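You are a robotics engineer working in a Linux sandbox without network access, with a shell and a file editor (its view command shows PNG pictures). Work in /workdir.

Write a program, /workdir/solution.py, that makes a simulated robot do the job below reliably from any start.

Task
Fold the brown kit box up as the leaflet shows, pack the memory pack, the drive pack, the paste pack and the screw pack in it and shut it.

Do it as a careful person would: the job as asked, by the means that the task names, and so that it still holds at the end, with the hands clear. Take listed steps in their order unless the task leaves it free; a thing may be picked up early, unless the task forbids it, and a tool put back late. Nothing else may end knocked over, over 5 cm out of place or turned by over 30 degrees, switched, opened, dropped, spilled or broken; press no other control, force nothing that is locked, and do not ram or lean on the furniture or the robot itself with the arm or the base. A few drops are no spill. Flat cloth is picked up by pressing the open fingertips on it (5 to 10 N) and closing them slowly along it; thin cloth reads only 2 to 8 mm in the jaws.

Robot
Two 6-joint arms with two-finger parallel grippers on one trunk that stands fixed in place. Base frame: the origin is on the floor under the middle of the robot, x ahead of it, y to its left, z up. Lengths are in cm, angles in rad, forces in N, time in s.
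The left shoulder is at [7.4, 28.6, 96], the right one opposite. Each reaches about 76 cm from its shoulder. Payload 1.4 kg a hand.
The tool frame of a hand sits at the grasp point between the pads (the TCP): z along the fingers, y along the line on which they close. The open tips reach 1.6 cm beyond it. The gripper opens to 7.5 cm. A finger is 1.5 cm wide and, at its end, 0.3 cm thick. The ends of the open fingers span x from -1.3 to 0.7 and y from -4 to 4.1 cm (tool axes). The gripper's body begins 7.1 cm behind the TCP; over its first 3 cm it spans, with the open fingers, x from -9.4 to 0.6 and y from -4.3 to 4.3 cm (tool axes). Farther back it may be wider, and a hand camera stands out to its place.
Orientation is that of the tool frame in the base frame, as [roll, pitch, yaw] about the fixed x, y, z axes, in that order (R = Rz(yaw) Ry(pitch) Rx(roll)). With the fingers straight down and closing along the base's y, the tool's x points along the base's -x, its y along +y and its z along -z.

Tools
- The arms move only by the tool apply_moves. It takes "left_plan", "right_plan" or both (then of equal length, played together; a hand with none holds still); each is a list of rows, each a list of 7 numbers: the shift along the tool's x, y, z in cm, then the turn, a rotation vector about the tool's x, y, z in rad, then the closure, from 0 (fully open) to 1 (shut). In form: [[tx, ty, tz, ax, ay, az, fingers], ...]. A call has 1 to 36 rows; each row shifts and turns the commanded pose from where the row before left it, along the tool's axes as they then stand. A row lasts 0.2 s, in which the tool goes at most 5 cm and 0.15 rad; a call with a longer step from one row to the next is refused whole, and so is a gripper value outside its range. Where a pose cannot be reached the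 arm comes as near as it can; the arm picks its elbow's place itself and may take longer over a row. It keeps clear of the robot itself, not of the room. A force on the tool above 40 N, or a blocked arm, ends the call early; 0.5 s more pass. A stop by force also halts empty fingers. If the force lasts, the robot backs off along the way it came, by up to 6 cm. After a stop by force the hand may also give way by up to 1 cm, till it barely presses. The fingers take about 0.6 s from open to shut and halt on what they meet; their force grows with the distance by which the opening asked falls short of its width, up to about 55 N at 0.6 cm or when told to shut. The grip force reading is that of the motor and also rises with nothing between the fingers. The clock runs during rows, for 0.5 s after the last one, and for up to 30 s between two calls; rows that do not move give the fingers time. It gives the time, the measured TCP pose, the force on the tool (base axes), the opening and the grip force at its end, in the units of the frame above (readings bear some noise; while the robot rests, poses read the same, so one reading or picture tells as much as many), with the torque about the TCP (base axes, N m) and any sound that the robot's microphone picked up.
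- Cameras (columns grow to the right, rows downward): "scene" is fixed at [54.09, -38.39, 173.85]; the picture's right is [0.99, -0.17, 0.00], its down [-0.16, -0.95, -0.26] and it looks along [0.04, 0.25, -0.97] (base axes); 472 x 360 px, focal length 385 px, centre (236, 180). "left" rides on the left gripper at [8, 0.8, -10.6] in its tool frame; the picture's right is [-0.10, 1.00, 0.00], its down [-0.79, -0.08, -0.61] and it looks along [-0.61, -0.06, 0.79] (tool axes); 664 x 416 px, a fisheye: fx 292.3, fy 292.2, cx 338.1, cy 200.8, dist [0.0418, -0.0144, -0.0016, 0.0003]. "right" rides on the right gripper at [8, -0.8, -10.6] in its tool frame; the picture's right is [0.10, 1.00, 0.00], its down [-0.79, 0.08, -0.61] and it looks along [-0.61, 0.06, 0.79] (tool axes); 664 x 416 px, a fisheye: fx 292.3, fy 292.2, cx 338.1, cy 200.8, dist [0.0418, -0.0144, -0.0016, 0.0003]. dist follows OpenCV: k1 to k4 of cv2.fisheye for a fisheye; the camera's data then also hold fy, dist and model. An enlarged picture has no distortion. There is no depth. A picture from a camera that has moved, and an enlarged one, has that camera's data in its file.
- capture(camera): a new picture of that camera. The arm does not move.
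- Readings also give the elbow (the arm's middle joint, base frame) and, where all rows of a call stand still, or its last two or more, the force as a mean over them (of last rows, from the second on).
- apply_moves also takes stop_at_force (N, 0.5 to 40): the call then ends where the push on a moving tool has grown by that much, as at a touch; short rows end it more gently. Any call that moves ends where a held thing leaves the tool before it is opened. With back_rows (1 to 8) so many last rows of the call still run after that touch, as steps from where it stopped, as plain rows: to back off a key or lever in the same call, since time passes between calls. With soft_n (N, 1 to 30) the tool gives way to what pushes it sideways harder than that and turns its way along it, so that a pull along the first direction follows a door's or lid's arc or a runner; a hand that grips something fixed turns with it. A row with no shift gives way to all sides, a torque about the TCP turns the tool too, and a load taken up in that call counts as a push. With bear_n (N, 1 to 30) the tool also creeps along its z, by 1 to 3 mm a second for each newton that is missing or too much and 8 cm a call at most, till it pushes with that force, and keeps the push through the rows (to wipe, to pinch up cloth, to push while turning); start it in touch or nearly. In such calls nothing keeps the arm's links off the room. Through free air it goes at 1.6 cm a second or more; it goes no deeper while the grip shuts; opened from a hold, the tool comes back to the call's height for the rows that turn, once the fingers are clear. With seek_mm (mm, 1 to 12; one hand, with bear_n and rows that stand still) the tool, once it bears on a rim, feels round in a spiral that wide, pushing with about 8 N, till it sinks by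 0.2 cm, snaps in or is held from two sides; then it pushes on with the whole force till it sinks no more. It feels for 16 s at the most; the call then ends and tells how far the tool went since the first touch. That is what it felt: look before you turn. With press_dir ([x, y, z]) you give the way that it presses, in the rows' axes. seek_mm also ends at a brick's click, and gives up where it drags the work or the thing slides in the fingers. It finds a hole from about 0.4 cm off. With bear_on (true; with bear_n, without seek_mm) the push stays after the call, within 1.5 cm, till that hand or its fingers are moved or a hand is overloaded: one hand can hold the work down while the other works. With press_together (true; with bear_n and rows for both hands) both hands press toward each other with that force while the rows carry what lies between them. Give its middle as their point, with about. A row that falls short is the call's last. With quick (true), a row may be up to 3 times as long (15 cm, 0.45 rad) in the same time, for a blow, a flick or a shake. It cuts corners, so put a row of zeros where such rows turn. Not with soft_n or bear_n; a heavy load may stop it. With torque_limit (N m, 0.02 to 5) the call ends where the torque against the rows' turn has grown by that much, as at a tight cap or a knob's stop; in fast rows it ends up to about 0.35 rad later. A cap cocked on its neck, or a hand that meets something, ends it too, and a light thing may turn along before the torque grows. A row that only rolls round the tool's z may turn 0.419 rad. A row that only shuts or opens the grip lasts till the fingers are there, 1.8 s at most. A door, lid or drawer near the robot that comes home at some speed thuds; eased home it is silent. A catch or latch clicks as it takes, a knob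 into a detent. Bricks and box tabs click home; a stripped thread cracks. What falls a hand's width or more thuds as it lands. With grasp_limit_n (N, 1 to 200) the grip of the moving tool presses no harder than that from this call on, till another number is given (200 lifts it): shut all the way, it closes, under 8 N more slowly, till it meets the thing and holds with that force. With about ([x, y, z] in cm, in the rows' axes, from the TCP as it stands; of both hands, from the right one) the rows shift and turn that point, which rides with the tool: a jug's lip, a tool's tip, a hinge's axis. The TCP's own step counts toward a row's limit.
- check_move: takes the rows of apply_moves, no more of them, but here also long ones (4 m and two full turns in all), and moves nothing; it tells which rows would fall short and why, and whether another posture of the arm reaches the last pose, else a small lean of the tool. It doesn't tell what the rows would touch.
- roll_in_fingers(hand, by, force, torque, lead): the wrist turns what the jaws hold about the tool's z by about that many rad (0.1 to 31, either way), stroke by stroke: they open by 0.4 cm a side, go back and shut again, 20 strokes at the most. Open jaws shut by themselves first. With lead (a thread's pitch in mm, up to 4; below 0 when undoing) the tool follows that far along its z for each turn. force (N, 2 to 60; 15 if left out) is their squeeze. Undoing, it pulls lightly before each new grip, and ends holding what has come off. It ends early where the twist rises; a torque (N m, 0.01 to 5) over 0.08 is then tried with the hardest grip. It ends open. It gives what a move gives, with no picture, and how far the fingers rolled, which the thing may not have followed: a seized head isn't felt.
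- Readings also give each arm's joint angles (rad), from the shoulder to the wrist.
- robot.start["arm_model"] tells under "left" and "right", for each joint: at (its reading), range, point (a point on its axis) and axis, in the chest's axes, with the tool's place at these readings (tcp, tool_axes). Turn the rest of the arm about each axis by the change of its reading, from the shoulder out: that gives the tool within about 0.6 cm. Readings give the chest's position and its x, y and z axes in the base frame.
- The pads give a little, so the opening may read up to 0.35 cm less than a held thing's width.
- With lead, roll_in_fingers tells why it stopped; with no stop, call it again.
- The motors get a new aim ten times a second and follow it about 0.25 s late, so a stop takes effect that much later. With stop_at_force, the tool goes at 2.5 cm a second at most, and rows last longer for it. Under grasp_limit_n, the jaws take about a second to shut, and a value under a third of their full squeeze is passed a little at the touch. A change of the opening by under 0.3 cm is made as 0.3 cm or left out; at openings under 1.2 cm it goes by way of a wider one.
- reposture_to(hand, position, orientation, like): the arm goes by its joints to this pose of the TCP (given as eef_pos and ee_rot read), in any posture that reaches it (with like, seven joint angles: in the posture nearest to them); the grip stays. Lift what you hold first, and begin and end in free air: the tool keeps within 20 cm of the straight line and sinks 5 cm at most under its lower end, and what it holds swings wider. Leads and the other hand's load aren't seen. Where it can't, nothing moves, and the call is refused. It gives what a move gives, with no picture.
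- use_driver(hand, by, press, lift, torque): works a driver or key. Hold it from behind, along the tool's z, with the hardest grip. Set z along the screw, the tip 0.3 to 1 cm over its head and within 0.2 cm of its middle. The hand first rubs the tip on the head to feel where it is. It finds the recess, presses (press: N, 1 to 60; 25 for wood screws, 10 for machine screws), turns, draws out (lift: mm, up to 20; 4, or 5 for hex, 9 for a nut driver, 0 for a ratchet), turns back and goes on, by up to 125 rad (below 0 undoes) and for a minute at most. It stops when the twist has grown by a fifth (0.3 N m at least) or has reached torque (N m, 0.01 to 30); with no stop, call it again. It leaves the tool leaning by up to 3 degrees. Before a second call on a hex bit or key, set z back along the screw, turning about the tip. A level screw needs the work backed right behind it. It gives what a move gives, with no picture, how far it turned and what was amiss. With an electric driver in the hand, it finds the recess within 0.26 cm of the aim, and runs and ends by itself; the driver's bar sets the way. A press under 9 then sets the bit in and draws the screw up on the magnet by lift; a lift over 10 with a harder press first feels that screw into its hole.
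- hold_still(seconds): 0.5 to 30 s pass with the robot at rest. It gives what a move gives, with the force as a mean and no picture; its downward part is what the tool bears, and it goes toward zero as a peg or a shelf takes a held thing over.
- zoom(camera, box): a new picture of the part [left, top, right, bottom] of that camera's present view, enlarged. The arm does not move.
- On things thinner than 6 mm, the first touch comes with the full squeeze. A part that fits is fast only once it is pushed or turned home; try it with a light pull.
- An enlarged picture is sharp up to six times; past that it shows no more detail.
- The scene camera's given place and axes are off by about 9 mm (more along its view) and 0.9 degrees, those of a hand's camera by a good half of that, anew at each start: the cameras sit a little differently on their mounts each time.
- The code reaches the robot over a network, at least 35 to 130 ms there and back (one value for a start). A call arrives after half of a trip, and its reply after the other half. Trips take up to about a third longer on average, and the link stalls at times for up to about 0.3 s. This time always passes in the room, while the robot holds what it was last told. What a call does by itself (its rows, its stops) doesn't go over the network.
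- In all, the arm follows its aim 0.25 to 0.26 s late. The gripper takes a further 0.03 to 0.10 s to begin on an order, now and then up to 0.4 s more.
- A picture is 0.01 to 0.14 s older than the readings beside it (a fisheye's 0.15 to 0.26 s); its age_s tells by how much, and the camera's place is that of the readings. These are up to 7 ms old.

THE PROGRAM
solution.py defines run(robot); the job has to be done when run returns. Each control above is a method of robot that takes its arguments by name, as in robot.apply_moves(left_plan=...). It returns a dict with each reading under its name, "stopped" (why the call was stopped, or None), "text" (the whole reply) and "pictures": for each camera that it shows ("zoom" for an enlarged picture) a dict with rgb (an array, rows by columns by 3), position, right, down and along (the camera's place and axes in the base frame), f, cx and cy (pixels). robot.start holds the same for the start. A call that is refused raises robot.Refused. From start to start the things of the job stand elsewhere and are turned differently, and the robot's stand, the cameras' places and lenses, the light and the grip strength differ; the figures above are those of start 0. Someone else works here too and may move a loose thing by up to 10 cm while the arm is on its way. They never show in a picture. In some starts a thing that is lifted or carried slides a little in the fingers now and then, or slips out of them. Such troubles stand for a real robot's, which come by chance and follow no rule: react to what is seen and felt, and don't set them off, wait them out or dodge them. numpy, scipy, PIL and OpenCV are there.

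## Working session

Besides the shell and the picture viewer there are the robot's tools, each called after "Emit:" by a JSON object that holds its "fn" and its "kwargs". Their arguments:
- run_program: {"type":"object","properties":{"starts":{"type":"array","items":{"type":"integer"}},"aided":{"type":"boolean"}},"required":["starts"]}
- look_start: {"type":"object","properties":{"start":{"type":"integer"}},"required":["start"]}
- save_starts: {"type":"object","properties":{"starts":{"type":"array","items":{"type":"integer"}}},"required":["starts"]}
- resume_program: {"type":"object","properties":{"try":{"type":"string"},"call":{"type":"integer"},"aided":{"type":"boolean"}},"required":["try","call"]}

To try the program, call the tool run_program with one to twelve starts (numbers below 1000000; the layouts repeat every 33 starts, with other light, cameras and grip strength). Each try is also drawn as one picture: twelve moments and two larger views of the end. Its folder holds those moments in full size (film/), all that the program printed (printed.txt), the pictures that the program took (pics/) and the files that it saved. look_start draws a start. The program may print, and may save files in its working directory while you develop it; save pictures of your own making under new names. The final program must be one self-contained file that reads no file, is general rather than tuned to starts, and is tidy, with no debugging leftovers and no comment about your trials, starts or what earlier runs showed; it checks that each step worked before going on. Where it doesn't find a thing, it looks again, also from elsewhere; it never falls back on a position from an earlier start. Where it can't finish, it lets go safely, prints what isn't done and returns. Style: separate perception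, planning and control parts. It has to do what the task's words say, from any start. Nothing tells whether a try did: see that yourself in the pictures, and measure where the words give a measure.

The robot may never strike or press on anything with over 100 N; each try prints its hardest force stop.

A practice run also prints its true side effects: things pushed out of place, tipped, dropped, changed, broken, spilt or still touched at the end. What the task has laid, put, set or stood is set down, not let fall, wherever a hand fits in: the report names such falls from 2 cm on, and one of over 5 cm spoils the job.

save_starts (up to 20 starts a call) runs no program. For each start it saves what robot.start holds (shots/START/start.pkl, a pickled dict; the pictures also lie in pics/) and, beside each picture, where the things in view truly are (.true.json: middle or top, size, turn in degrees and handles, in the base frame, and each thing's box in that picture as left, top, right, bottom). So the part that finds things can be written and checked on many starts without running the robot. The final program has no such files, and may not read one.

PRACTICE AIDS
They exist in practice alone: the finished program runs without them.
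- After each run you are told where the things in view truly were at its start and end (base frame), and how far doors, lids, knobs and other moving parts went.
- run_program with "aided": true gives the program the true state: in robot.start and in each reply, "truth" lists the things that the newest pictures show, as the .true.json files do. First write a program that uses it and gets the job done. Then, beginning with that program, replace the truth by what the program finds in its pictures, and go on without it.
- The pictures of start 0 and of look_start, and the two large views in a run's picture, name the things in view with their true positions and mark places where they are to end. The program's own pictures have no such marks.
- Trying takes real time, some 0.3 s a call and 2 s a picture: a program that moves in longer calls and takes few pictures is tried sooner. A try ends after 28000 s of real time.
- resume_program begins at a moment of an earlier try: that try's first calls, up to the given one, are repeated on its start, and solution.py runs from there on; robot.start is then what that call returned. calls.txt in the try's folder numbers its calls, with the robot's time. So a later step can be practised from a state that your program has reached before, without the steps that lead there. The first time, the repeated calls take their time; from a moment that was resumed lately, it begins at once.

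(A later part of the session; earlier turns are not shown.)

```bash
cd /workdir && cp solution.py tmp/clean_084.py && tail -60 solution.py && free -m && ps aux --sort=-rss | head -5
```

```text
        return next(iter(astray + [name for name in LAYOUT if name in room.packs]), None)

    def pack(self):
        self.eyes.follow_tray(self.room.tray)
        for name in PACKS.keys() - self.room.packs.keys() - self.room.packed.keys():
            self.eyes.follow_pack(name, self.room.tray)
        for name in iter(self.next_pack, None):
            self.count("pack the " + name)
            self.stow(name)
        with suppress(Stuck):
            self.return_tray()

    def return_tray(self):
        room, home = self.room, self.tray_home

        def hindrance(box):
            card = apply(inv(course(room.tray, home, 2)) @ box, card_points(room.angles)[::3])
            return 0 if block_distance(np.abs(card[..., :2]) - TRAY[:2] / 2).min() > 0.8 else np.inf

        while home is not None and (np.array(gap(room.tray, home)) > [2, rad(10)]).any():
            self.count("put the tray back")
            self.find_place(lambda: hindrance, LID_STATION, 0)
            self.slide_tray(lambda: [blend(room.tray, home, share) for share in (1, 0.9, 0.7, 0.5)])

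    def shut(self):
        self.work_off(shut_tasks)

    def stand_back(self):
        """Sets down what a hand still holds, and takes the hands out of the way."""
        rig, room = self.rig, self.room
        for side in SIDES:
            arm = rig[side]
            if arm.load is not None:
                put_back(rig, room, side)
            if arm.goal.width == 0 and arm.width > 0.15:
                let_go(rig, side, arm.width + 1, CARRY_HEIGHT)
        for side in 2 * SIDES:
            rig.park(room, side)

    def do(self):
        """Goes through the job's stages as far as it can, and says which are left undone."""
        stages = {"find the things": self.eyes.survey, "fold the box": self.fold, "pack it": self.pack,
                  "shut it": self.shut, "put the tray back": self.return_tray}
        for number, stage in enumerate(stages.values()):
            try:
                stage()
            except Exception as trouble:
                print(f"Stopped: {trouble}. Not done: {', '.join(list(stages)[number:])}.")
                for tidy in (self.stand_back, self.return_tray):
                    with suppress(Exception):
                        tidy()
                break
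        else:
            print("The box is folded, packed and shut.")
        with suppress(Exception):
            self.stand_back()


def run(robot):
    Job(robot).do()
               total        used        free      shared  buff/cache   available
Mem:            3984         398        3454          13         384        3585
Swap:              0           0           0
USER       PID %CPU %MEM    VSZ   RSS TTY      STAT START   TIME COMMAND
root         1  0.6  0.3  67428 15152 ?        S<Ll Dec29   7:07 /process_api --firecracker-init --addr 0.0.0.0:2024 --max-ws-buffer-size 32768 --block-local-connections --log-vsock-port 5002 --control-vsock-port 5001 --listen-vsock-port 2024 --tcp-readiness-only --auth-required
agent    18558  0.0  0.1   7112  4236 ?        R    00:14   0:00 ps aux --sort=-rss
agent      433  0.0  0.0   6128  3588 ?        Ss   Dec29   0:01 bash /dev/fd/3
```

Emit:
{"fn": "run_program", "kwargs": {"starts": [104,67,85,86,87,88,90,92,93,94,96,97]}}

```text
start 104: the program ran to its end; ended at 1858 s after 998 calls; force stops 0; side effects: none; picture: runs/084_start104/film.png
truly, at the start (base frame, cm): brown kit box middle [37.1, 15.5, 74.1], turned -64.0 degrees; memory pack middle [61.2, 0.1, 75.2], turned 3.0 degrees; brown kit box inside top [37.3, 15.6, 74.3], turned -64.0 degrees; drive pack middle [60.8, 7.1, 75.2], turned 3.0 degrees; paste pack middle [61.6, -6.9, 75.3], turned 3.0 degrees; screw pack middle [62.0, -13.5, 75.3], turned 3.0 degrees; brown kit box left front ear middle [24.2, 22.1, 74.1], turned to -0.0 degrees (shut 90.0, open 0.0); brown kit box front wall middle [29.4, 11.8, 74.1], turned to -0.0 degrees (shut 90.0, open 0.0); brown kit box wall top middle [26.9, 10.6, 74.1], turned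 to -0.0 degrees (shut 90.0, open 0.0); brown kit box left side middle [32.1, 25.9, 74.1], turned to 0.0 degrees (shut 90.0, open 0.0); brown kit box inner wall middle [24.5, 9.5, 74.1], turned to -0.0 degrees (shut 90.0, open 0.0); brown kit box left back ear middle [39.8, 29.6, 74.1], turned to 0.0 degrees (shut 90.0, open 0.0); brown kit box back wall middle [44.8, 19.2, 74.1], turned to -0.0 degrees (shut 90.0, open 0.0); brown kit box right front ear middle [34.2, 1.3, 74.1], turned to -0.0 degrees (shut 90.0, open 0.0); brown kit box right side middle [42.1, 5.1, 74.1], turned to 0.0 degrees (shut 90.0, open 0.0); brown kit box right back ear middle [49.8, 8.8, 74.1], turned to 0.0 degrees (shut 90.0, open 0.0)
truly, at the end (base frame, cm): brown kit box middle [35.1, 8.0, 74.1], turned -38.0 degrees; memory pack middle [36.5, 10.7, 75.1], turned -38.0 degrees; brown kit box inside top [35.2, 8.2, 74.3], turned -38.0 degrees; drive pack middle [36.9, 10.5, 76.8], turned -37.0 degrees; paste pack middle [33.2, 6.6, 75.2], turned 142.0 degrees; screw pack middle [33.8, 6.6, 77.0], turned 141.0 degrees; brown kit box left back ear middle [33.7, 16.6, 76.5], turned to 89.4 degrees (shut 90.0, open 0.0); brown kit box left lid wing middle [28.8, 13.5, 77.2], turned to 101.7 degrees (shut 90.0, open 0.0); brown kit box left side middle [27.9, 13.7, 76.6], turned to 90.4 degrees (shut 90.0, open 0.0); brown kit box back wall middle [39.0, 13.0, 76.6], turned to 87.5 degrees (shut 90.0, open 0.0); brown kit box lid middle [35.6, 8.6, 78.9], turned to 93.1 degrees (shut 90.0, open 0.0); brown kit box right back ear middle [43.8, 8.7, 76.5], turned to 89.5 degrees (shut 90.0, open 0.0); brown kit box wall top middle [31.5, 3.4, 79.0], turned to 81.3 degrees (shut 90.0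, open 0.0); brown kit box lid flap middle [32.0, 4.1, 76.9], turned to 86.6 degrees (shut 90.0, open 0.0); brown kit box inner wall middle [31.8, 3.7, 76.7], turned to 97.8 degrees (shut 90.0, open 0.0); brown kit box front wall middle [31.3, 3.2, 76.6], turned to 89.5 degrees (shut 90.0, open 0.0)
truly, parts that move: brown kit box left front ear turns from 90 (shut) to 0 (open) degrees: -0 at the start, -22.2 to 154.4 on the way, 89.6 at the end; brown kit box front wall turns from 90 (shut) to 0 (open) degrees: -0 at the start, -0 to 90.8 on the way, 89.5 at the end; brown kit box wall top turns from 90 (shut) to 0 (open) degrees: -0 at the start, -0 to 98 on the way, 81.3 at the end; brown kit box left side turns from 90 (shut) to 0 (open) degrees: 0 at the start, -1.4 to 144.1 on the way, 90.4 at the end; brown kit box inner wall turns from 90 (shut) to 0 (open) degrees: -0 at the start, -0 to 107.1 on the way, 97.8 at the end; brown kit box left back ear turns from 90 (shut) to 0 (open) degrees: 0 at the start, -22.2 to 154.2 on the way, 89.4 at the end; brown kit box back wall turns from 90 (shut) to 0 (open) degrees: -0 at the start, -2.3 to 87.5 on the way, 87.5 at the end; brown kit box right front ear turns from 90 (shut) to 0 (open) degrees: -0 at the start, -71.5 to 155.3 on the way, 89.6 at the end
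The box is folded, packed and shut.

start 67: the program ran to its end; ended at 2119 s after 1161 calls; force stops 1, the hardest at 40 N; side effects: none; picture: runs/084_start67/film.png
truly, at the start (base frame, cm): brown kit box middle [50.0, 22.2, 74.1], turned -107.0 degrees; memory pack middle [46.9, -16.6, 75.2], turned -155.0 degrees; brown kit box inside top [50.1, 22.2, 74.3], turned -107.0 degrees; drive pack middle [49.8, -22.9, 75.2], turned -155.0 degrees; paste pack middle [43.9, -10.2, 75.3], turned -155.0 degrees; screw pack middle [41.1, -4.1, 75.3], turned -155.0 degrees; brown kit box right front ear middle [38.3, 13.6, 74.1], turned to -0.0 degrees (shut 90.0, open 0.0); brown kit box inner wall middle [36.5, 26.2, 74.1], turned to -0.0 degrees (shut 90.0, open 0.0); brown kit box wall top middle [39.1, 25.4, 74.1], turned to -0.0 degrees (shut 90.0, open 0.0); brown kit box front wall middle [41.7, 24.7, 74.1], turned to -0.0 degrees (shut 90.0, open 0.0); brown kit box right side middle [46.7, 11.1, 74.1], turned to 0.0 degrees (shut 90.0, open 0.0); yellow cloth middle [59.3, -48.7, 75.8], its own corners [[47.8, -50.2, 74.2], [58.0, -48.2, 74.1], [64.5, -40.9, 74.6], [55.5, -53.9, 74.2]], 22% lying open; brown kit box right back ear middle [54.8, 8.7, 74.1], turned to 0.0 degrees (shut 90.0, open 0.0); brown kit box left front ear middle [44.9, 35.8, 74.1], turned to -0.0 degrees (shut 90.0, open 0.0); brown kit box back wall middle [58.2, 19.8, 74.1], turned to -0.0 degrees (shut 90.0, open 0.0); brown kit box left side middle [53.3, 33.3, 74.1], turned to 0.0 degrees (shut 90.0, open 0.0)
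truly, at the end (base frame, cm): brown kit box middle [37.3, 16.4, 74.1], turned -39.0 degrees; memory pack middle [39.4, 17.2, 75.1], turned 141.0 degrees; brown kit box inside top [37.4, 16.5, 74.3], turned -39.0 degrees; drive pack middle [39.6, 17.1, 76.8], turned 142.0 degrees; paste pack middle [35.8, 14.1, 75.2], turned 143.0 degrees; brown kit box left lid wing middle [31.0, 22.1, 77.3], turned to 97.2 degrees (shut 90.0, open 0.0); brown kit box left side middle [30.2, 22.1, 76.6], turned to 90.2 degrees (shut 90.0, open 0.0); brown kit box back wall middle [41.3, 21.2, 76.6], turned to 87.3 degrees (shut 90.0, open 0.0); brown kit box lid middle [37.8, 16.9, 79.0], turned to 92.1 degrees (shut 90.0, open 0.0); brown kit box wall top middle [33.6, 11.8, 79.0], turned to 81.3 degrees (shut 90.0, open 0.0); brown kit box lid flap middle [34.2, 12.5, 77.1], turned to 87.5 degrees (shut 90.0, open 0.0); brown kit box inner wall middle [33.9, 12.1, 76.7], turned to 97.8 degrees (shut 90.0, open 0.0); brown kit box right back ear middle [46.0, 16.8, 76.6], turned to 89.4 degrees (shut 90.0, open 0.0); brown kit box front wall middle [33.4, 11.6, 76.6], turned to 89.5 degrees (shut 90.0, open 0.0); brown kit box right lid wing middle [44.4, 11.2, 77.2], turned to 89.2 degrees (shut 90.0, open 0.0); goods tray middle [45.4, -13.4, 74.6], turned -155.0 degrees
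truly, parts that move: brown kit box right front ear turns from 90 (shut) to 0 (open) degrees: -0 at the start, -23.7 to 150.8 on the way, 89.6 at the end; brown kit box inner wall turns from 90 (shut) to 0 (open) degrees: -0 at the start, -0 to 108.7 on the way, 97.8 at the end; brown kit box wall top turns from 90 (shut) to 0 (open) degrees: -0 at the start, -0.1 to 97.7 on the way, 81.3 at the end; brown kit box front wall turns from 90 (shut) to 0 (open) degrees: -0 at the start, -0 to 90.8 on the way, 89.5 at the end; brown kit box right side turns from 90 (shut) to 0 (open) degrees: 0 at the start, 0 to 144.6 on the way, 89.7 at the end; brown kit box right back ear turns from 90 (shut) to 0 (open) degrees: 0 at the start, -23.7 to 149 on the way, 89.4 at the end; brown kit box left front ear turns from 90 (shut) to 0 (open) degrees: -0 at the start, -18.4 to 153 on the way, 89.6 at the end; brown kit box back wall turns from 90 (shut) to 0 (open) degrees: -0 at the start, -1.9 to 87.4 on the way, 87.3 at the end
The box is folded, packed and shut.

start 85: the program ran to its end; ended at 1771 s after 976 calls; force stops 0; side effects: none; picture: runs/084_start85/film.png
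truly, at the start (base frame, cm): brown kit box middle [43.7, 19.1, 74.1], turned -71.0 degrees; memory pack middle [51.1, -16.6, 75.2], turned -176.0 degrees; brown kit box inside top [43.8, 19.2, 74.3], turned -71.0 degrees; drive pack middle [51.6, -23.6, 75.2], turned -176.0 degrees; paste pack middle [50.5, -9.6, 75.3], turned -176.0 degrees; screw pack middle [50.1, -2.9, 75.3], turned -176.0 degrees; brown kit box inner wall middle [30.4, 14.6, 74.1], turned to -0.0 degrees (shut 90.0, open 0.0); brown kit box wall top middle [33.0, 15.4, 74.1], turned to -0.0 degrees (shut 90.0, open 0.0); brown kit box front wall middle [35.5, 16.3, 74.1], turned to -0.0 degrees (shut 90.0, open 0.0); brown kit box left front ear middle [31.6, 27.2, 74.1], turned to -0.0 degrees (shut 90.0, open 0.0); goods tray middle [50.8, -13.1, 74.6], turned -176.0 degrees; brown kit box right front ear middle [39.2, 5.4, 74.1], turned to -0.0 degrees (shut 90.0, open 0.0); brown kit box left side middle [39.9, 30.1, 74.1], turned to 0.0 degrees (shut 90.0, open 0.0); brown kit box right side middle [47.4, 8.2, 74.1], turned to 0.0 degrees (shut 90.0, open 0.0); brown kit box back wall middle [51.8, 21.9, 74.1], turned to -0.0 degrees (shut 90.0, open 0.0); brown kit box left back ear middle [47.9, 32.8, 74.1], turned to 0.0 degrees (shut 90.0, open 0.0)
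truly, at the end (base frame, cm): brown kit box middle [37.5, 11.5, 74.1], turned -40.0 degrees; memory pack middle [39.7, 12.8, 75.1], turned 139.0 degrees; brown kit box inside top [37.6, 11.6, 74.3], turned -40.0 degrees; paste pack middle [36.6, 8.9, 75.2], turned 140.0 degrees; screw pack middle [36.7, 9.1, 77.0], turned 140.0 degrees; brown kit box left lid wing middle [31.4, 17.2, 77.1], turned to 101.3 degrees (shut 90.0, open 0.0); brown kit box left side middle [30.5, 17.4, 76.6], turned to 90.2 degrees (shut 90.0, open 0.0); brown kit box back wall middle [41.5, 16.3, 76.6], turned to 87.5 degrees (shut 90.0, open 0.0); brown kit box lid middle [37.9, 12.0, 78.9], turned to 93.3 degrees (shut 90.0, open 0.0); brown kit box wall top middle [33.7, 7.0, 79.0], turned to 82.6 degrees (shut 90.0, open 0.0); brown kit box lid flap middle [34.2, 7.7, 76.8], turned to 86.4 degrees (shut 90.0, open 0.0); brown kit box inner wall middle [33.9, 7.3, 76.7], turned to 96.5 degrees (shut 90.0, open 0.0); brown kit box right back ear middle [46.2, 11.8, 76.5], turned to 89.4 degrees (shut 90.0, open 0.0); brown kit box front wall middle [33.5, 6.8, 76.6], turned to 89.4 degrees (shut 90.0, open 0.0); yellow cloth middle [59.3, -48.7, 75.8], its own corners [[47.8, -50.2, 74.2], [58.0, -48.2, 74.1], [64.5, -40.9, 74.6], [55.5, -53.9, 74.2]], 22% lying open; goods tray middle [51.2, -13.0, 74.6], turned -177.0 degrees
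truly, parts that move: brown kit box inner wall turns from 90 (shut) to 0 (open) degrees: -0 at the start, -0 to 102.9 on the way, 96.5 at the end; brown kit box wall top turns from 90 (shut) to 0 (open) degrees: -0 at the start, -0.1 to 97.6 on the way, 82.6 at the end; brown kit box front wall turns from 90 (shut) to 0 (open) degrees: -0 at the start, -0.3 to 90.8 on the way, 89.4 at the end; brown kit box left front ear turns from 90 (shut) to 0 (open) degrees: -0 at the start, -26.5 to 151.5 on the way, 89.6 at the end; brown kit box right front ear turns from 90 (shut) to 0 (open) degrees: -0 at the start, -30.6 to 154 on the way, 89.6 at the end; brown kit box left side turns from 90 (shut) to 0 (open) degrees: 0 at the start, 0 to 145.6 on the way, 90.2 at the end; brown kit box right side turns from 90 (shut) to 0 (open) degrees: 0 at the start, 0 to 147.3 on the way, 90 at the end; brown kit box back wall turns from 90 (shut) to 0 (open) degrees: -0 at the start, -1.7 to 87.5 on the way, 87.5 at the end
The box is folded, packed and shut.

start 86: the program ran to its end; ended at 1604 s after 876 calls; force stops 0; side effects: none; picture: runs/084_start86/film.png
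truly, at the start (base frame, cm): brown kit box middle [39.0, 14.3, 74.1], turned -50.0 degrees; memory pack middle [58.3, -4.3, 75.2], turned -43.0 degrees; brown kit box inside top [39.2, 14.4, 74.3], turned -50.0 degrees; drive pack middle [63.1, 0.8, 75.2], turned -43.0 degrees; paste pack middle [53.5, -9.4, 75.3], turned -43.0 degrees; screw pack middle [48.9, -14.3, 75.3], turned -43.0 degrees; brown kit box left side middle [31.5, 23.1, 74.1], turned to 0.0 degrees (shut 90.0, open 0.0); brown kit box back wall middle [45.6, 19.9, 74.1], turned to -0.0 degrees (shut 90.0, open 0.0); brown kit box left back ear middle [38.0, 28.6, 74.1], turned to 0.0 degrees (shut 90.0, open 0.0); brown kit box front wall middle [32.5, 8.8, 74.1], turned to -0.0 degrees (shut 90.0, open 0.0); brown kit box left front ear middle [24.9, 17.4, 74.1], turned to -0.0 degrees (shut 90.0, open 0.0); brown kit box wall top middle [30.4, 7.0, 74.1], turned to -0.0 degrees (shut 90.0, open 0.0); brown kit box inner wall middle [28.4, 5.2, 74.1], turned to -0.0 degrees (shut 90.0, open 0.0); brown kit box right side middle [46.5, 5.5, 74.1], turned to 0.0 degrees (shut 90.0, open 0.0); brown kit box lid middle [51.7, 25.1, 74.1], turned to -0.0 degrees (shut 90.0, open 0.0); brown kit box left lid wing middle [45.1, 33.2, 74.1], turned to 0.0 degrees (shut 90.0, open 0.0)
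truly, at the end (base frame, cm): brown kit box middle [40.9, 5.5, 74.1], turned -41.0 degrees; memory pack middle [44.6, 5.8, 75.1], turned -40.0 degrees; brown kit box inside top [41.0, 5.6, 74.3], turned -41.0 degrees; drive pack middle [43.2, 7.3, 76.8], turned -41.0 degrees; paste pack middle [39.8, 3.5, 75.2], turned 139.0 degrees; screw pack middle [39.1, 4.1, 77.0], turned 139.0 degrees; brown kit box left back ear middle [39.9, 14.2, 76.5], turned to 89.4 degrees (shut 90.0, open 0.0); brown kit box left lid wing middle [34.8, 11.4, 77.4], turned to 98.1 degrees (shut 90.0, open 0.0); brown kit box left side middle [34.0, 11.5, 76.6], turned to 90.1 degrees (shut 90.0, open 0.0); brown kit box back wall middle [45.0, 10.2, 76.6], turned to 87.2 degrees (shut 90.0, open 0.0); brown kit box lid middle [41.4, 6.1, 79.2], turned to 90.4 degrees (shut 90.0, open 0.0); brown kit box wall top middle [37.0, 1.1, 79.0], turned to 83.9 degrees (shut 90.0, open 0.0); brown kit box lid flap middle [37.6, 1.7, 77.4], turned to 88.8 degrees (shut 90.0, open 0.0); brown kit box inner wall middle [37.3, 1.4, 76.7], turned to 95.2 degrees (shut 90.0, open 0.0); brown kit box right back ear middle [49.6, 5.7, 76.5], turned to 89.4 degrees (shut 90.0, open 0.0); brown kit box front wall middle [36.8, 0.9, 76.6], turned to 89.4 degrees (shut 90.0, open 0.0)
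truly, parts that move: brown kit box left side turns from 90 (shut) to 0 (open) degrees: 0 at the start, 0 to 146.7 on the way, 90.1 at the end; brown kit box back wall turns from 90 (shut) to 0 (open) degrees: -0 at the start, -1.7 to 87.2 on the way, 87.2 at the end; brown kit box left back ear turns from 90 (shut) to 0 (open) degrees: 0 at the start, -27.9 to 155.6 on the way, 89.4 at the end; brown kit box front wall turns from 90 (shut) to 0 (open) degrees: -0 at the start, -0.1 to 90.9 on the way, 89.4 at the end; brown kit box left front ear turns from 90 (shut) to 0 (open) degrees: -0 at the start, -27.9 to 154.6 on the way, 89.6 at the end; brown kit box wall top turns from 90 (shut) to 0 (open) degrees: -0 at the start, -0 to 89.6 on the way, 83.9 at the end; brown kit box inner wall turns from 90 (shut) to 0 (open) degrees: -0 at the start, -0 to 106.7 on the way, 95.2 at the end; brown kit box right side turns from 90 (shut) to 0 (open) degrees: 0 at the start, 0 to 148.2 on the way, 90 at the end
The box is folded, packed and shut.

start 87: the program ran to its end; ended at 1878 s after 993 calls; force stops 0; side effects: none; picture: runs/084_start87/film.png
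truly, at the start (base frame, cm): brown kit box middle [42.2, 6.0, 74.1], turned -28.0 degrees; memory pack middle [60.4, -13.9, 75.2], turned 121.0 degrees; brown kit box inside top [42.3, 6.1, 74.3], turned -28.0 degrees; drive pack middle [54.4, -17.6, 75.2], turned 121.0 degrees; paste pack middle [66.4, -10.3, 75.3], turned 121.0 degrees; screw pack middle [72.1, -6.8, 75.3], turned 121.0 degrees; brown kit box left side middle [32.0, 11.4, 74.1], turned to 0.0 degrees (shut 90.0, open 0.0); brown kit box inner wall middle [35.6, -6.4, 74.1], turned to -0.0 degrees (shut 90.0, open 0.0); brown kit box left front ear middle [27.9, 3.7, 74.1], turned to -0.0 degrees (shut 90.0, open 0.0); brown kit box left back ear middle [36.1, 18.9, 74.1], turned to 0.0 degrees (shut 90.0, open 0.0); brown kit box wall top middle [36.9, -4.0, 74.1], turned to -0.0 degrees (shut 90.0, open 0.0); brown kit box front wall middle [38.2, -1.6, 74.1], turned to -0.0 degrees (shut 90.0, open 0.0); brown kit box back wall middle [46.3, 13.5, 74.1], turned to -0.0 degrees (shut 90.0, open 0.0); brown kit box left lid wing middle [41.0, 25.8, 74.1], turned to 0.0 degrees (shut 90.0, open 0.0); brown kit box right front ear middle [48.3, -7.2, 74.1], turned to -0.0 degrees (shut 90.0, open 0.0); brown kit box lid middle [50.1, 20.6, 74.1], turned to -0.0 degrees (shut 90.0, open 0.0)
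truly, at the end (base frame, cm): brown kit box middle [38.9, 5.2, 74.1], turned -35.0 degrees; memory pack middle [40.2, 7.0, 75.1], turned 145.0 degrees; brown kit box inside top [39.0, 5.4, 74.3], turned -35.0 degrees; drive pack middle [40.5, 7.3, 76.8], turned -35.0 degrees; paste pack middle [37.7, 3.4, 75.2], turned 145.0 degrees; screw pack middle [38.8, 2.8, 77.0], turned 143.0 degrees; brown kit box left lid wing middle [32.2, 10.4, 77.1], turned to 98.4 degrees (shut 90.0, open 0.0); brown kit box left side middle [31.3, 10.4, 76.6], turned to 90.2 degrees (shut 90.0, open 0.0); brown kit box back wall middle [42.4, 10.4, 76.6], turned to 87.5 degrees (shut 90.0, open 0.0); brown kit box lid middle [39.3, 5.8, 78.9], turned to 93.3 degrees (shut 90.0, open 0.0); brown kit box right back ear middle [47.5, 6.4, 76.5], turned to 89.5 degrees (shut 90.0, open 0.0); brown kit box wall top middle [35.5, 0.4, 79.0], turned to 82.0 degrees (shut 90.0, open 0.0); brown kit box lid flap middle [36.0, 1.1, 76.8], turned to 86.3 degrees (shut 90.0, open 0.0); brown kit box inner wall middle [35.7, 0.7, 76.7], turned to 97.1 degrees (shut 90.0, open 0.0); brown kit box front wall middle [35.3, 0.2, 76.6], turned to 89.5 degrees (shut 90.0, open 0.0); brown kit box right lid wing middle [46.1, 0.8, 77.1], turned to 98.4 degrees (shut 90.0, open 0.0)
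truly, parts that move: brown kit box left side turns from 90 (shut) to 0 (open) degrees: 0 at the start, 0 to 143.7 on the way, 90.2 at the end; brown kit box inner wall turns from 90 (shut) to 0 (open) degrees: -0 at the start, -0 to 108.8 on the way, 97.1 at the end; brown kit box left front ear turns from 90 (shut) to 0 (open) degrees: -0 at the start, -21 to 155.1 on the way, 89.6 at the end; brown kit box left back ear turns from 90 (shut) to 0 (open) degrees: 0 at the start, -21 to 152.2 on the way, 89.4 at the end; brown kit box wall top turns from 90 (shut) to 0 (open) degrees: -0 at the start, -0 to 97.7 on the way, 82 at the end; brown kit box front wall turns from 90 (shut) to 0 (open) degrees: -0 at the start, -0 to 90.7 on the way, 89.5 at the end; brown kit box back wall turns from 90 (shut) to 0 (open) degrees: -0 at the start, -1.4 to 87.5 on the way, 87.5 at the end; brown kit box left lid wing turns from 90 (shut) to 0 (open) degrees: 0 at the start, 0 to 172 on the way, 98.4 at the end
The box is folded, packed and shut.

start 88: the program ran to its end; ended at 1677 s after 934 calls; force stops 0; side effects: none; picture: runs/084_start88/film.png
truly, at the start (base frame, cm): brown kit box middle [38.5, 14.8, 74.1], turned -56.0 degrees; memory pack middle [59.3, -8.8, 75.2], turned 133.0 degrees; brown kit box inside top [38.6, 14.9, 74.3], turned -56.0 degrees; drive pack middle [54.1, -13.5, 75.2], turned 133.0 degrees; paste pack middle [64.4, -4.0, 75.3], turned 133.0 degrees; screw pack middle [69.3, 0.6, 75.3], turned 133.0 degrees; brown kit box left side middle [32.0, 24.3, 74.1], turned to 0.0 degrees (shut 90.0, open 0.0); brown kit box front wall middle [31.4, 10.0, 74.1], turned to -0.0 degrees (shut 90.0, open 0.0);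 brown kit box back wall middle [45.6, 19.6, 74.1], turned to -0.0 degrees (shut 90.0, open 0.0); brown kit box left front ear middle [24.8, 19.4, 74.1], turned to -0.0 degrees (shut 90.0, open 0.0); brown kit box wall top middle [29.1, 8.4, 74.1], turned to -0.0 degrees (shut 90.0, open 0.0); brown kit box left back ear middle [39.1, 29.1, 74.1], turned to 0.0 degrees (shut 90.0, open 0.0); brown kit box right front ear middle [37.7, 0.3, 74.1], turned to -0.0 degrees (shut 90.0, open 0.0); brown kit box inner wall middle [26.9, 6.9, 74.1], turned to -0.0 degrees (shut 90.0, open 0.0); brown kit box right side middle [44.9, 5.2, 74.1], turned to 0.0 degrees (shut 90.0, open 0.0); brown kit box lid middle [52.2, 24.1, 74.1], turned to -0.0 degrees (shut 90.0, open 0.0)
truly, at the end (base frame, cm): brown kit box middle [38.8, 3.9, 74.1], turned -41.0 degrees; memory pack middle [40.4, 5.9, 75.1], turned 139.0 degrees; brown kit box inside top [38.9, 4.0, 74.3], turned -41.0 degrees; drive pack middle [40.2, 5.9, 76.8], turned 138.0 degrees; paste pack middle [37.7, 2.0, 75.2], turned 139.0 degrees; screw pack middle [37.5, 2.2, 77.0], turned 139.0 degrees; brown kit box left back ear middle [37.7, 12.6, 76.6], turned to 89.5 degrees (shut 90.0, open 0.0); brown kit box left lid wing middle [32.7, 9.7, 77.2], turned to 98.6 degrees (shut 90.0, open 0.0); brown kit box left side middle [31.9, 9.9, 76.6], turned to 89.2 degrees (shut 90.0, open 0.0); brown kit box back wall middle [42.9, 8.7, 76.6], turned to 87.4 degrees (shut 90.0, open 0.0); brown kit box lid middle [39.3, 4.4, 78.9], turned to 92.6 degrees (shut 90.0, open 0.0); brown kit box wall top middle [35.0, -0.5, 79.0], turned to 80.8 degrees (shut 90.0, open 0.0); brown kit box front wall middle [34.8, -0.8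, 76.6], turned to 89.5 degrees (shut 90.0, open 0.0); brown kit box inner wall middle [35.2, -0.2, 76.7], turned to 98.2 degrees (shut 90.0, open 0.0); brown kit box lid flap middle [35.5, 0.1, 77.0], turned to 87.0 degrees (shut 90.0, open 0.0); brown kit box right back ear middle [47.5, 4.1, 76.5], turned to 89.4 degrees (shut 90.0, open 0.0)
truly, parts that move: brown kit box left side turns from 90 (shut) to 0 (open) degrees: 0 at the start, 0 to 145.7 on the way, 89.2 at the end; brown kit box front wall turns from 90 (shut) to 0 (open) degrees: -0 at the start, -0 to 90.6 on the way, 89.5 at the end; brown kit box back wall turns from 90 (shut) to 0 (open) degrees: -0 at the start, -1.8 to 87.4 on the way, 87.4 at the end; brown kit box left front ear turns from 90 (shut) to 0 (open) degrees: -0 at the start, -26.6 to 154.6 on the way, 89.6 at the end; brown kit box wall top turns from 90 (shut) to 0 (open) degrees: -0 at the start, -0 to 97.6 on the way, 80.8 at the end; brown kit box left back ear turns from 90 (shut) to 0 (open) degrees: 0 at the start, -26.6 to 152.9 on the way, 89.5 at the end; brown kit box right front ear turns from 90 (shut) to 0 (open) degrees: -0 at the start, -40.4 to 153.6 on the way, 89.6 at the end; brown kit box inner wall turns from 90 (shut) to 0 (open) degrees: -0 at the start, -0 to 102.7 on the way, 98.2 at the end
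The box is folded, packed and shut.

start 90: the program ran to its end; ended at 1706 s after 940 calls; force stops 0; side effects: none; picture: runs/084_start90/film.png
truly, at the start (base frame, cm): brown kit box middle [40.6, 5.3, 74.1], turned -23.0 degrees; memory pack middle [67.5, -5.1, 75.2], turned -47.0 degrees; brown kit box inside top [40.7, 5.5, 74.3], turned -23.0 degrees; drive pack middle [72.6, -0.3, 75.2], turned -47.0 degrees; paste pack middle [62.4, -9.9, 75.3], turned -47.0 degrees; screw pack middle [57.5, -14.5, 75.3], turned -47.0 degrees; brown kit box left side middle [30.0, 9.8, 74.1], turned to 0.0 degrees (shut 90.0, open 0.0); brown kit box left back ear middle [33.3, 17.6, 74.1], turned to 0.0 degrees (shut 90.0, open 0.0); brown kit box left front ear middle [26.6, 1.7, 74.1], turned to -0.0 degrees (shut 90.0, open 0.0); brown kit box back wall middle [44.0, 13.2, 74.1], turned to -0.0 degrees (shut 90.0, open 0.0); brown kit box inner wall middle [35.2, -7.6, 74.1], turned to -0.0 degrees (shut 90.0, open 0.0); brown kit box left lid wing middle [37.6, 24.9, 74.1], turned to 0.0 degrees (shut 90.0, open 0.0); brown kit box wall top middle [36.2, -5.1, 74.1], turned to -0.0 degrees (shut 90.0, open 0.0); brown kit box front wall middle [37.3, -2.6, 74.1], turned to -0.0 degrees (shut 90.0, open 0.0); brown kit box lid middle [47.1, 20.6, 74.1], turned to -0.0 degrees (shut 90.0, open 0.0); brown kit box right front ear middle [47.9, -7.2, 74.1], turned to -0.0 degrees (shut 90.0, open 0.0)
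truly, at the end (base frame, cm): brown kit box middle [37.3, 3.4, 74.1], turned -37.0 degrees; memory pack middle [38.6, 4.9, 75.1], turned -39.0 degrees; brown kit box inside top [37.4, 3.5, 74.3], turned -37.0 degrees; drive pack middle [39.7, 5.1, 76.8], turned -38.0 degrees; paste pack middle [35.9, 1.5, 75.2], turned 141.0 degrees; screw pack middle [36.1, 1.6, 77.0], turned 141.0 degrees; brown kit box left back ear middle [35.7, 11.9, 76.5], turned to 89.5 degrees (shut 90.0, open 0.0); brown kit box left lid wing middle [31.0, 8.8, 77.1], turned to 102.0 degrees (shut 90.0, open 0.0); brown kit box left side middle [30.1, 8.8, 76.6], turned to 90.9 degrees (shut 90.0, open 0.0); brown kit box back wall middle [41.1, 8.4, 76.6], turned to 87.5 degrees (shut 90.0, open 0.0); brown kit box lid middle [37.8, 3.9, 78.8], turned to 94.1 degrees (shut 90.0, open 0.0); brown kit box wall top middle [33.8, -1.3, 79.0], turned to 82.3 degrees (shut 90.0, open 0.0); brown kit box front wall middle [33.6, -1.6, 76.6], turned to 89.5 degrees (shut 90.0, open 0.0); brown kit box inner wall middle [34.0, -1.0, 76.7], turned to 96.8 degrees (shut 90.0, open 0.0); brown kit box lid flap middle [34.3, -0.7, 76.7], turned to 85.6 degrees (shut 90.0, open 0.0); brown kit box right back ear middle [46.0, 4.2, 76.5], turned to 89.5 degrees (shut 90.0, open 0.0)
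truly, parts that move: brown kit box left side turns from 90 (shut) to 0 (open) degrees: 0 at the start, 0 to 144.2 on the way, 90.9 at the end; brown kit box left back ear turns from 90 (shut) to 0 (open) degrees: 0 at the start, -22.5 to 151.6 on the way, 89.5 at the end; brown kit box left front ear turns from 90 (shut) to 0 (open) degrees: -0 at the start, -22.5 to 155.7 on the way, 89.6 at the end; brown kit box back wall turns from 90 (shut) to 0 (open) degrees: -0 at the start, -1.7 to 87.5 on the way, 87.5 at the end; brown kit box inner wall turns from 90 (shut) to 0 (open) degrees: -0 at the start, -0 to 105.8 on the way, 96.8 at the end; brown kit box left lid wing turns from 90 (shut) to 0 (open) degrees: 0 at the start, 0 to 172 on the way, 102 at the end; brown kit box wall top turns from 90 (shut) to 0 (open) degrees: -0 at the start, -0 to 97.4 on the way, 82.3 at the end; brown kit box front wall turns from 90 (shut) to 0 (open) degrees: -0 at the start, -0.1 to 90.8 on the way, 89.5 at the end
The box is folded, packed and shut.

start 92: the program ran to its end; ended at 1687 s after 933 calls; force stops 0; side effects: none; picture: runs/084_start92/film.png
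truly, at the start (base frame, cm): brown kit box middle [41.5, 11.8, 74.1], turned -40.0 degrees; memory pack middle [58.0, -6.0, 75.2], turned -44.0 degrees; brown kit box inside top [41.6, 11.9, 74.3], turned -40.0 degrees; drive pack middle [62.9, -1.0, 75.2], turned -44.0 degrees; paste pack middle [53.2, -11.0, 75.3], turned -44.0 degrees; screw pack middle [48.5, -15.8, 75.3], turned -44.0 degrees; brown kit box left front ear middle [27.0, 12.6, 74.1], turned to -0.0 degrees (shut 90.0, open 0.0); brown kit box front wall middle [35.9, 5.2, 74.1], turned to -0.0 degrees (shut 90.0, open 0.0); brown kit box wall top middle [34.1, 3.1, 74.1], turned to -0.0 degrees (shut 90.0, open 0.0); brown kit box left side middle [32.7, 19.3, 74.1], turned to 0.0 degrees (shut 90.0, open 0.0); brown kit box inner wall middle [32.4, 1.1, 74.1], turned to -0.0 degrees (shut 90.0, open 0.0); brown kit box left back ear middle [38.2, 25.7, 74.1], turned to 0.0 degrees (shut 90.0, open 0.0); brown kit box back wall middle [47.0, 18.3, 74.1], turned to -0.0 degrees (shut 90.0, open 0.0); brown kit box right front ear middle [44.6, -2.4, 74.1], turned to -0.0 degrees (shut 90.0, open 0.0); brown kit box right side middle [50.3, 4.3, 74.1], turned to 0.0 degrees (shut 90.0, open 0.0); brown kit box right back ear middle [55.8, 10.8, 74.1], turned to 0.0 degrees (shut 90.0, open 0.0)
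truly, at the end (base frame, cm): brown kit box middle [38.4, 3.0, 74.1], turned -39.0 degrees; brown kit box inside top [38.6, 3.1, 74.3], turned -39.0 degrees; drive pack middle [41.7, 4.4, 76.8], turned -44.0 degrees; brown kit box left back ear middle [37.1, 11.6, 76.6], turned to 89.5 degrees (shut 90.0, open 0.0); brown kit box left lid wing middle [32.2, 8.6, 77.2], turned to 98.5 degrees (shut 90.0, open 0.0); brown kit box left side middle [31.3, 8.8, 76.6], turned to 89.2 degrees (shut 90.0, open 0.0); brown kit box back wall middle [42.4, 7.8, 76.6], turned to 87.4 degrees (shut 90.0, open 0.0); brown kit box lid middle [38.9, 3.5, 79.0], turned to 92.4 degrees (shut 90.0, open 0.0); brown kit box wall top middle [34.7, -1.6, 79.0], turned to 81.5 degrees (shut 90.0, open 0.0); brown kit box front wall middle [34.5, -1.8, 76.6], turned to 89.5 degrees (shut 90.0, open 0.0); brown kit box inner wall middle [35.0, -1.3, 76.7], turned to 97.6 degrees (shut 90.0, open 0.0); brown kit box lid flap middle [35.3, -0.9, 77.0], turned to 87.2 degrees (shut 90.0, open 0.0); brown kit box right back ear middle [47.1, 3.4, 76.5], turned to 89.4 degrees (shut 90.0, open 0.0); brown kit box right side middle [45.5, -2.8, 76.6], turned to 90.3 degrees (shut 90.0, open 0.0); brown kit box right lid wing middle [45.4, -2.1, 77.2], turned to 94.1 degrees (shut 90.0, open 0.0); goods tray middle [55.6, -8.5, 74.6], turned -44.0 degrees
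truly, parts that move: brown kit box left front ear turns from 90 (shut) to 0 (open) degrees: -0 at the start, -27.5 to 156.4 on the way, 89.6 at the end; brown kit box front wall turns from 90 (shut) to 0 (open) degrees: -0 at the start, -0 to 90.6 on the way, 89.5 at the end; brown kit box wall top turns from 90 (shut) to 0 (open) degrees: -0 at the start, -0.1 to 97.7 on the way, 81.5 at the end; brown kit box left side turns from 90 (shut) to 0 (open) degrees: 0 at the start, 0 to 146 on the way, 89.2 at the end; brown kit box inner wall turns from 90 (shut) to 0 (open) degrees: -0 at the start, -0 to 108 on the way, 97.6 at the end; brown kit box left back ear turns from 90 (shut) to 0 (open) degrees: 0 at the start, -27.4 to 155.5 on the way, 89.5 at the end; brown kit box back wall turns from 90 (shut) to 0 (open) degrees: -0 at the start, -1.6 to 87.4 on the way, 87.4 at the end; brown kit box right front ear turns from 90 (shut) to 0 (open) degrees: -0 at the start, -55.8 to 151.3 on the way, 89.6 at the end
The box is folded, packed and shut.

start 93: the program ran to its end; ended at 1712 s after 927 calls; force stops 0; side effects: none; picture: runs/084_start93/film.png
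truly, at the start (base frame, cm): brown kit box middle [33.5, 25.6, 74.1], turned -44.0 degrees; memory pack middle [58.6, -5.1, 75.2], turned -87.0 degrees; brown kit box inside top [33.6, 25.7, 74.3], turned -44.0 degrees; drive pack middle [65.6, -4.7, 75.2], turned -87.0 degrees; paste pack middle [51.6, -5.5, 75.3], turned -87.0 degrees; screw pack middle [44.9, -5.8, 75.3], turned -87.0 degrees; brown kit box front wall middle [27.6, 19.4, 74.1], turned to -0.0 degrees (shut 90.0, open 0.0); brown kit box wall top middle [25.7, 17.4, 74.1], turned to -0.0 degrees (shut 90.0, open 0.0); brown kit box inner wall middle [23.8, 15.5, 74.1], turned to -0.0 degrees (shut 90.0, open 0.0); brown kit box right front ear middle [35.7, 11.3, 74.1], turned to -0.0 degrees (shut 90.0, open 0.0); brown kit box right side middle [41.8, 17.5, 74.1], turned to 0.0 degrees (shut 90.0, open 0.0); brown kit box left front ear middle [19.1, 27.3, 74.1], turned to -0.0 degrees (shut 90.0, open 0.0); brown kit box left side middle [25.2, 33.6, 74.1], turned to 0.0 degrees (shut 90.0, open 0.0); brown kit box back wall middle [39.5, 31.7, 74.1], turned to -0.0 degrees (shut 90.0, open 0.0); brown kit box right back ear middle [47.7, 23.7, 74.1], turned to 0.0 degrees (shut 90.0, open 0.0); brown kit box left back ear middle [31.2, 39.7, 74.1], turned to 0.0 degrees (shut 90.0, open 0.0)
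truly, at the end (base frame, cm): brown kit box middle [36.8, 13.2, 74.1], turned -39.0 degrees; memory pack middle [36.6, 16.0, 75.1], turned -39.0 degrees; brown kit box inside top [36.9, 13.3, 74.3], turned -39.0 degrees; drive pack middle [39.2, 15.1, 76.8], turned -39.0 degrees; paste pack middle [36.2, 10.3, 75.2], turned 141.0 degrees; screw pack middle [35.8, 11.5, 77.0], turned 141.0 degrees; brown kit box left back ear middle [35.4, 21.8, 76.6], turned to 89.5 degrees (shut 90.0, open 0.0); brown kit box left lid wing middle [30.5, 18.9, 77.1], turned to 98.2 degrees (shut 90.0, open 0.0); brown kit box left side middle [29.7, 19.0, 76.6], turned to 89.3 degrees (shut 90.0, open 0.0); brown kit box back wall middle [40.7, 18.1, 76.6], turned to 87.5 degrees (shut 90.0, open 0.0); brown kit box lid middle [37.2, 13.7, 78.9], turned to 93.4 degrees (shut 90.0, open 0.0); brown kit box wall top middle [33.1, 8.6, 79.0], turned to 80.8 degrees (shut 90.0, open 0.0); brown kit box lid flap middle [33.6, 9.3, 76.8], turned to 86.3 degrees (shut 90.0, open 0.0); brown kit box right back ear middle [45.5, 13.6, 76.6], turned to 89.4 degrees (shut 90.0, open 0.0); brown kit box inner wall middle [33.3, 8.9, 76.7], turned to 98.3 degrees (shut 90.0, open 0.0); brown kit box front wall middle [32.9, 8.4, 76.6], turned to 89.5 degrees (shut 90.0, open 0.0)
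truly, parts that move: brown kit box front wall turns from 90 (shut) to 0 (open) degrees: -0 at the start, -0 to 90.7 on the way, 89.5 at the end; brown kit box wall top turns from 90 (shut) to 0 (open) degrees: -0 at the start, -0.1 to 97.7 on the way, 80.8 at the end; brown kit box inner wall turns from 90 (shut) to 0 (open) degrees: -0 at the start, -0 to 108.1 on the way, 98.3 at the end; brown kit box right front ear turns from 90 (shut) to 0 (open) degrees: -0 at the start, -26.9 to 159.8 on the way, 89.6 at the end; brown kit box right side turns from 90 (shut) to 0 (open) degrees: 0 at the start, 0 to 145.8 on the way, 89.4 at the end; brown kit box left front ear turns from 90 (shut) to 0 (open) degrees: -0 at the start, -23.4 to 149.1 on the way, 89.6 at the end; brown kit box left side turns from 90 (shut) to 0 (open) degrees: 0 at the start, 0 to 144.5 on the way, 89.3 at the end; brown kit box back wall turns from 90 (shut) to 0 (open) degrees: -0 at the start, -1.5 to 87.5 on the way, 87.5 at the end
The box is folded, packed and shut.

start 94: the program ran to its end; ended at 1762 s after 965 calls; force stops 0; side effects: none; picture: runs/084_start94/film.png
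truly, at the start (base frame, cm): brown kit box middle [44.8, 7.6, 74.1], turned -61.0 degrees; memory pack middle [69.2, -9.0, 75.2], turned -11.0 degrees; brown kit box inside top [45.0, 7.7, 74.3], turned -61.0 degrees; drive pack middle [70.6, -2.2, 75.2], turned -11.0 degrees; paste pack middle [67.8, -15.9, 75.3], turned -11.0 degrees; screw pack middle [66.5, -22.4, 75.3], turned -11.0 degrees; brown kit box left front ear middle [31.6, 13.5, 74.1], turned to -0.0 degrees (shut 90.0, open 0.0); brown kit box wall top middle [34.9, 2.2, 74.1], turned to -0.0 degrees (shut 90.0, open 0.0); brown kit box front wall middle [37.3, 3.5, 74.1], turned to -0.0 degrees (shut 90.0, open 0.0); brown kit box inner wall middle [32.5, 0.9, 74.1], turned to -0.0 degrees (shut 90.0, open 0.0); brown kit box left side middle [39.2, 17.7, 74.1], turned to 0.0 degrees (shut 90.0, open 0.0); brown kit box left back ear middle [46.7, 21.8, 74.1], turned to 0.0 degrees (shut 90.0, open 0.0); brown kit box right front ear middle [42.7, -6.7, 74.1], turned to -0.0 degrees (shut 90.0, open 0.0); brown kit box back wall middle [52.3, 11.7, 74.1], turned to -0.0 degrees (shut 90.0, open 0.0); brown kit box right side middle [50.4, -2.5, 74.1], turned to 0.0 degrees (shut 90.0, open 0.0); brown kit box left lid wing middle [54.6, 24.9, 74.1], turned to 0.0 degrees (shut 90.0, open 0.0)
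truly, at the end (base frame, cm): brown kit box middle [39.1, 3.9, 74.1], turned -42.0 degrees; memory pack middle [41.0, 5.4, 75.1], turned -42.0 degrees; brown kit box inside top [39.2, 4.0, 74.3], turned -42.0 degrees; drive pack middle [41.5, 5.3, 76.8], turned -43.0 degrees; paste pack middle [38.1, 1.5, 75.2], turned -41.0 degrees; screw pack middle [38.2, 1.7, 77.0], turned -41.0 degrees; brown kit box left lid wing middle [33.0, 9.9, 77.3], turned to 94.8 degrees (shut 90.0, open 0.0); brown kit box left side middle [32.4, 10.0, 76.6], turned to 90.6 degrees (shut 90.0, open 0.0); brown kit box back wall middle [43.3, 8.6, 76.6], turned to 87.3 degrees (shut 90.0, open 0.0); brown kit box lid middle [39.6, 4.4, 79.1], turned to 91.2 degrees (shut 90.0, open 0.0); brown kit box wall top middle [35.2, -0.4, 79.0], turned to 84.8 degrees (shut 90.0, open 0.0); brown kit box front wall middle [35.0, -0.7, 76.6], turned to 89.4 degrees (shut 90.0, open 0.0); brown kit box inner wall middle [35.5, -0.2, 76.7], turned to 94.3 degrees (shut 90.0, open 0.0); brown kit box lid flap middle [35.8, 0.2, 77.3], turned to 88.2 degrees (shut 90.0, open 0.0); brown kit box right back ear middle [47.8, 3.9, 76.5], turned to 89.4 degrees (shut 90.0, open 0.0); brown kit box right side middle [45.9, -2.2, 76.6], turned to 90.3 degrees (shut 90.0, open 0.0)
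truly, parts that move: brown kit box left front ear turns from 90 (shut) to 0 (open) degrees: -0 at the start, -9.6 to 152.6 on the way, 89.6 at the end; brown kit box wall top turns from 90 (shut) to 0 (open) degrees: -0 at the start, -0 to 97.6 on the way, 84.8 at the end; brown kit box front wall turns from 90 (shut) to 0 (open) degrees: -0 at the start, -0 to 90.8 on the way, 89.4 at the end; brown kit box inner wall turns from 90 (shut) to 0 (open) degrees: -0 at the start, -0 to 103.4 on the way, 94.3 at the end; brown kit box left side turns from 90 (shut) to 0 (open) degrees: 0 at the start, 0 to 139.1 on the way, 90.6 at the end; brown kit box left back ear turns from 90 (shut) to 0 (open) degrees: 0 at the start, -9.6 to 150.9 on the way, 89.4 at the end; brown kit box right front ear turns from 90 (shut) to 0 (open) degrees: -0 at the start, -30.4 to 151.6 on the way, 89.6 at the end; brown kit box back wall turns from 90 (shut) to 0 (open) degrees: -0 at the start, -1.7 to 87.3 on the way, 87.3 at the end
The box is folded, packed and shut.

start 96: the program ran to its end; ended at 1835 s after 1000 calls; force stops 0; side effects: none; picture: runs/084_start96/film.png
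truly, at the start (base frame, cm): brown kit box middle [43.7, 19.0, 74.1], turned -105.0 degrees; memory pack middle [40.8, -13.2, 75.2], turned 44.0 degrees; brown kit box inside top [43.8, 18.9, 74.3], turned -105.0 degrees; drive pack middle [36.0, -8.1, 75.2], turned 43.0 degrees; paste pack middle [45.6, -18.2, 75.3], turned 43.0 degrees; screw pack middle [50.2, -23.1, 75.3], turned 43.0 degrees; brown kit box right front ear middle [32.3, 10.0, 74.1], turned to -0.0 degrees (shut 90.0, open 0.0); brown kit box inner wall middle [30.1, 22.5, 74.1], turned to -0.0 degrees (shut 90.0, open 0.0); brown kit box wall top middle [32.7, 21.8, 74.1], turned to -0.0 degrees (shut 90.0, open 0.0); brown kit box right side middle [40.7, 7.8, 74.1], turned to 0.0 degrees (shut 90.0, open 0.0); brown kit box front wall middle [35.3, 21.1, 74.1], turned to -0.0 degrees (shut 90.0, open 0.0); brown kit box right back ear middle [49.0, 5.7, 74.1], turned to 0.0 degrees (shut 90.0, open 0.0); yellow cloth middle [54.3, -53.7, 75.8], its own corners [[42.8, -55.2, 74.2], [53.0, -53.2, 74.1], [59.5, -45.9, 74.6], [50.5, -58.9, 74.2]], 22% lying open; brown kit box left front ear middle [38.1, 32.4, 74.1], turned to -0.0 degrees (shut 90.0, open 0.0); brown kit box back wall middle [52.0, 16.8, 74.1], turned to -0.0 degrees (shut 90.0, open 0.0); goods tray middle [43.2, -15.7, 74.6], turned 43.0 degrees
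truly, at the end (base frame, cm): brown kit box middle [40.9, 7.4, 74.1], turned -38.0 degrees; memory pack middle [42.6, 9.3, 75.1], turned 142.0 degrees; brown kit box inside top [41.0, 7.5, 74.3], turned -38.0 degrees; paste pack middle [39.7, 5.0, 75.2], turned -38.0 degrees; screw pack middle [39.9, 5.0, 77.0], turned -38.0 degrees; brown kit box left back ear middle [39.5, 16.0, 76.5], turned to 89.4 degrees (shut 90.0, open 0.0); brown kit box left lid wing middle [34.5, 13.0, 77.2], turned to 97.5 degrees (shut 90.0, open 0.0); brown kit box left side middle [33.7, 13.1, 76.6], turned to 90.5 degrees (shut 90.0, open 0.0); goods tray middle [43.2, -15.7, 74.6], turned 43.0 degrees; brown kit box back wall middle [44.8, 12.3, 76.6], turned to 87.4 degrees (shut 90.0, open 0.0); yellow cloth middle [54.3, -53.7, 75.8], its own corners [[42.8, -55.2, 74.2], [53.0, -53.2, 74.1], [59.5, -45.9, 74.6], [50.5, -58.9, 74.2]], 22% lying open; brown kit box lid middle [41.3, 8.0, 79.0], turned to 92.5 degrees (shut 90.0, open 0.0); brown kit box wall top middle [37.2, 2.8, 79.0], turned to 82.1 degrees (shut 90.0, open 0.0); brown kit box lid flap middle [37.7, 3.5, 77.0], turned to 87.1 degrees (shut 90.0, open 0.0); brown kit box inner wall middle [37.5, 3.1, 76.7], turned to 97.0 degrees (shut 90.0, open 0.0); brown kit box right back ear middle [49.5, 8.0, 76.6], turned to 89.4 degrees (shut 90.0, open 0.0)
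truly, parts that move: brown kit box right front ear turns from 90 (shut) to 0 (open) degrees: -0 at the start, -28.9 to 151.7 on the way, 89.6 at the end; brown kit box inner wall turns from 90 (shut) to 0 (open) degrees: -0 at the start, -0 to 105.3 on the way, 97 at the end; brown kit box wall top turns from 90 (shut) to 0 (open) degrees: -0 at the start, -0.1 to 97.4 on the way, 82.1 at the end; brown kit box right side turns from 90 (shut) to 0 (open) degrees: 0 at the start, 0 to 147 on the way, 89.8 at the end; brown kit box front wall turns from 90 (shut) to 0 (open) degrees: -0 at the start, -0 to 90.6 on the way, 89.5 at the end; brown kit box right back ear turns from 90 (shut) to 0 (open) degrees: 0 at the start, -28.8 to 148.7 on the way, 89.4 at the end; brown kit box left front ear turns from 90 (shut) to 0 (open) degrees: -0 at the start, -28 to 154.6 on the way, 89.6 at the end; brown kit box back wall turns from 90 (shut) to 0 (open) degrees: -0 at the start, -1.5 to 87.4 on the way, 87.4 at the end
The box is folded, packed and shut.

start 97: the program ran to its end; ended at 2006 s after 1029 calls; force stops 0; side effects: none; picture: runs/084_start97/film.png
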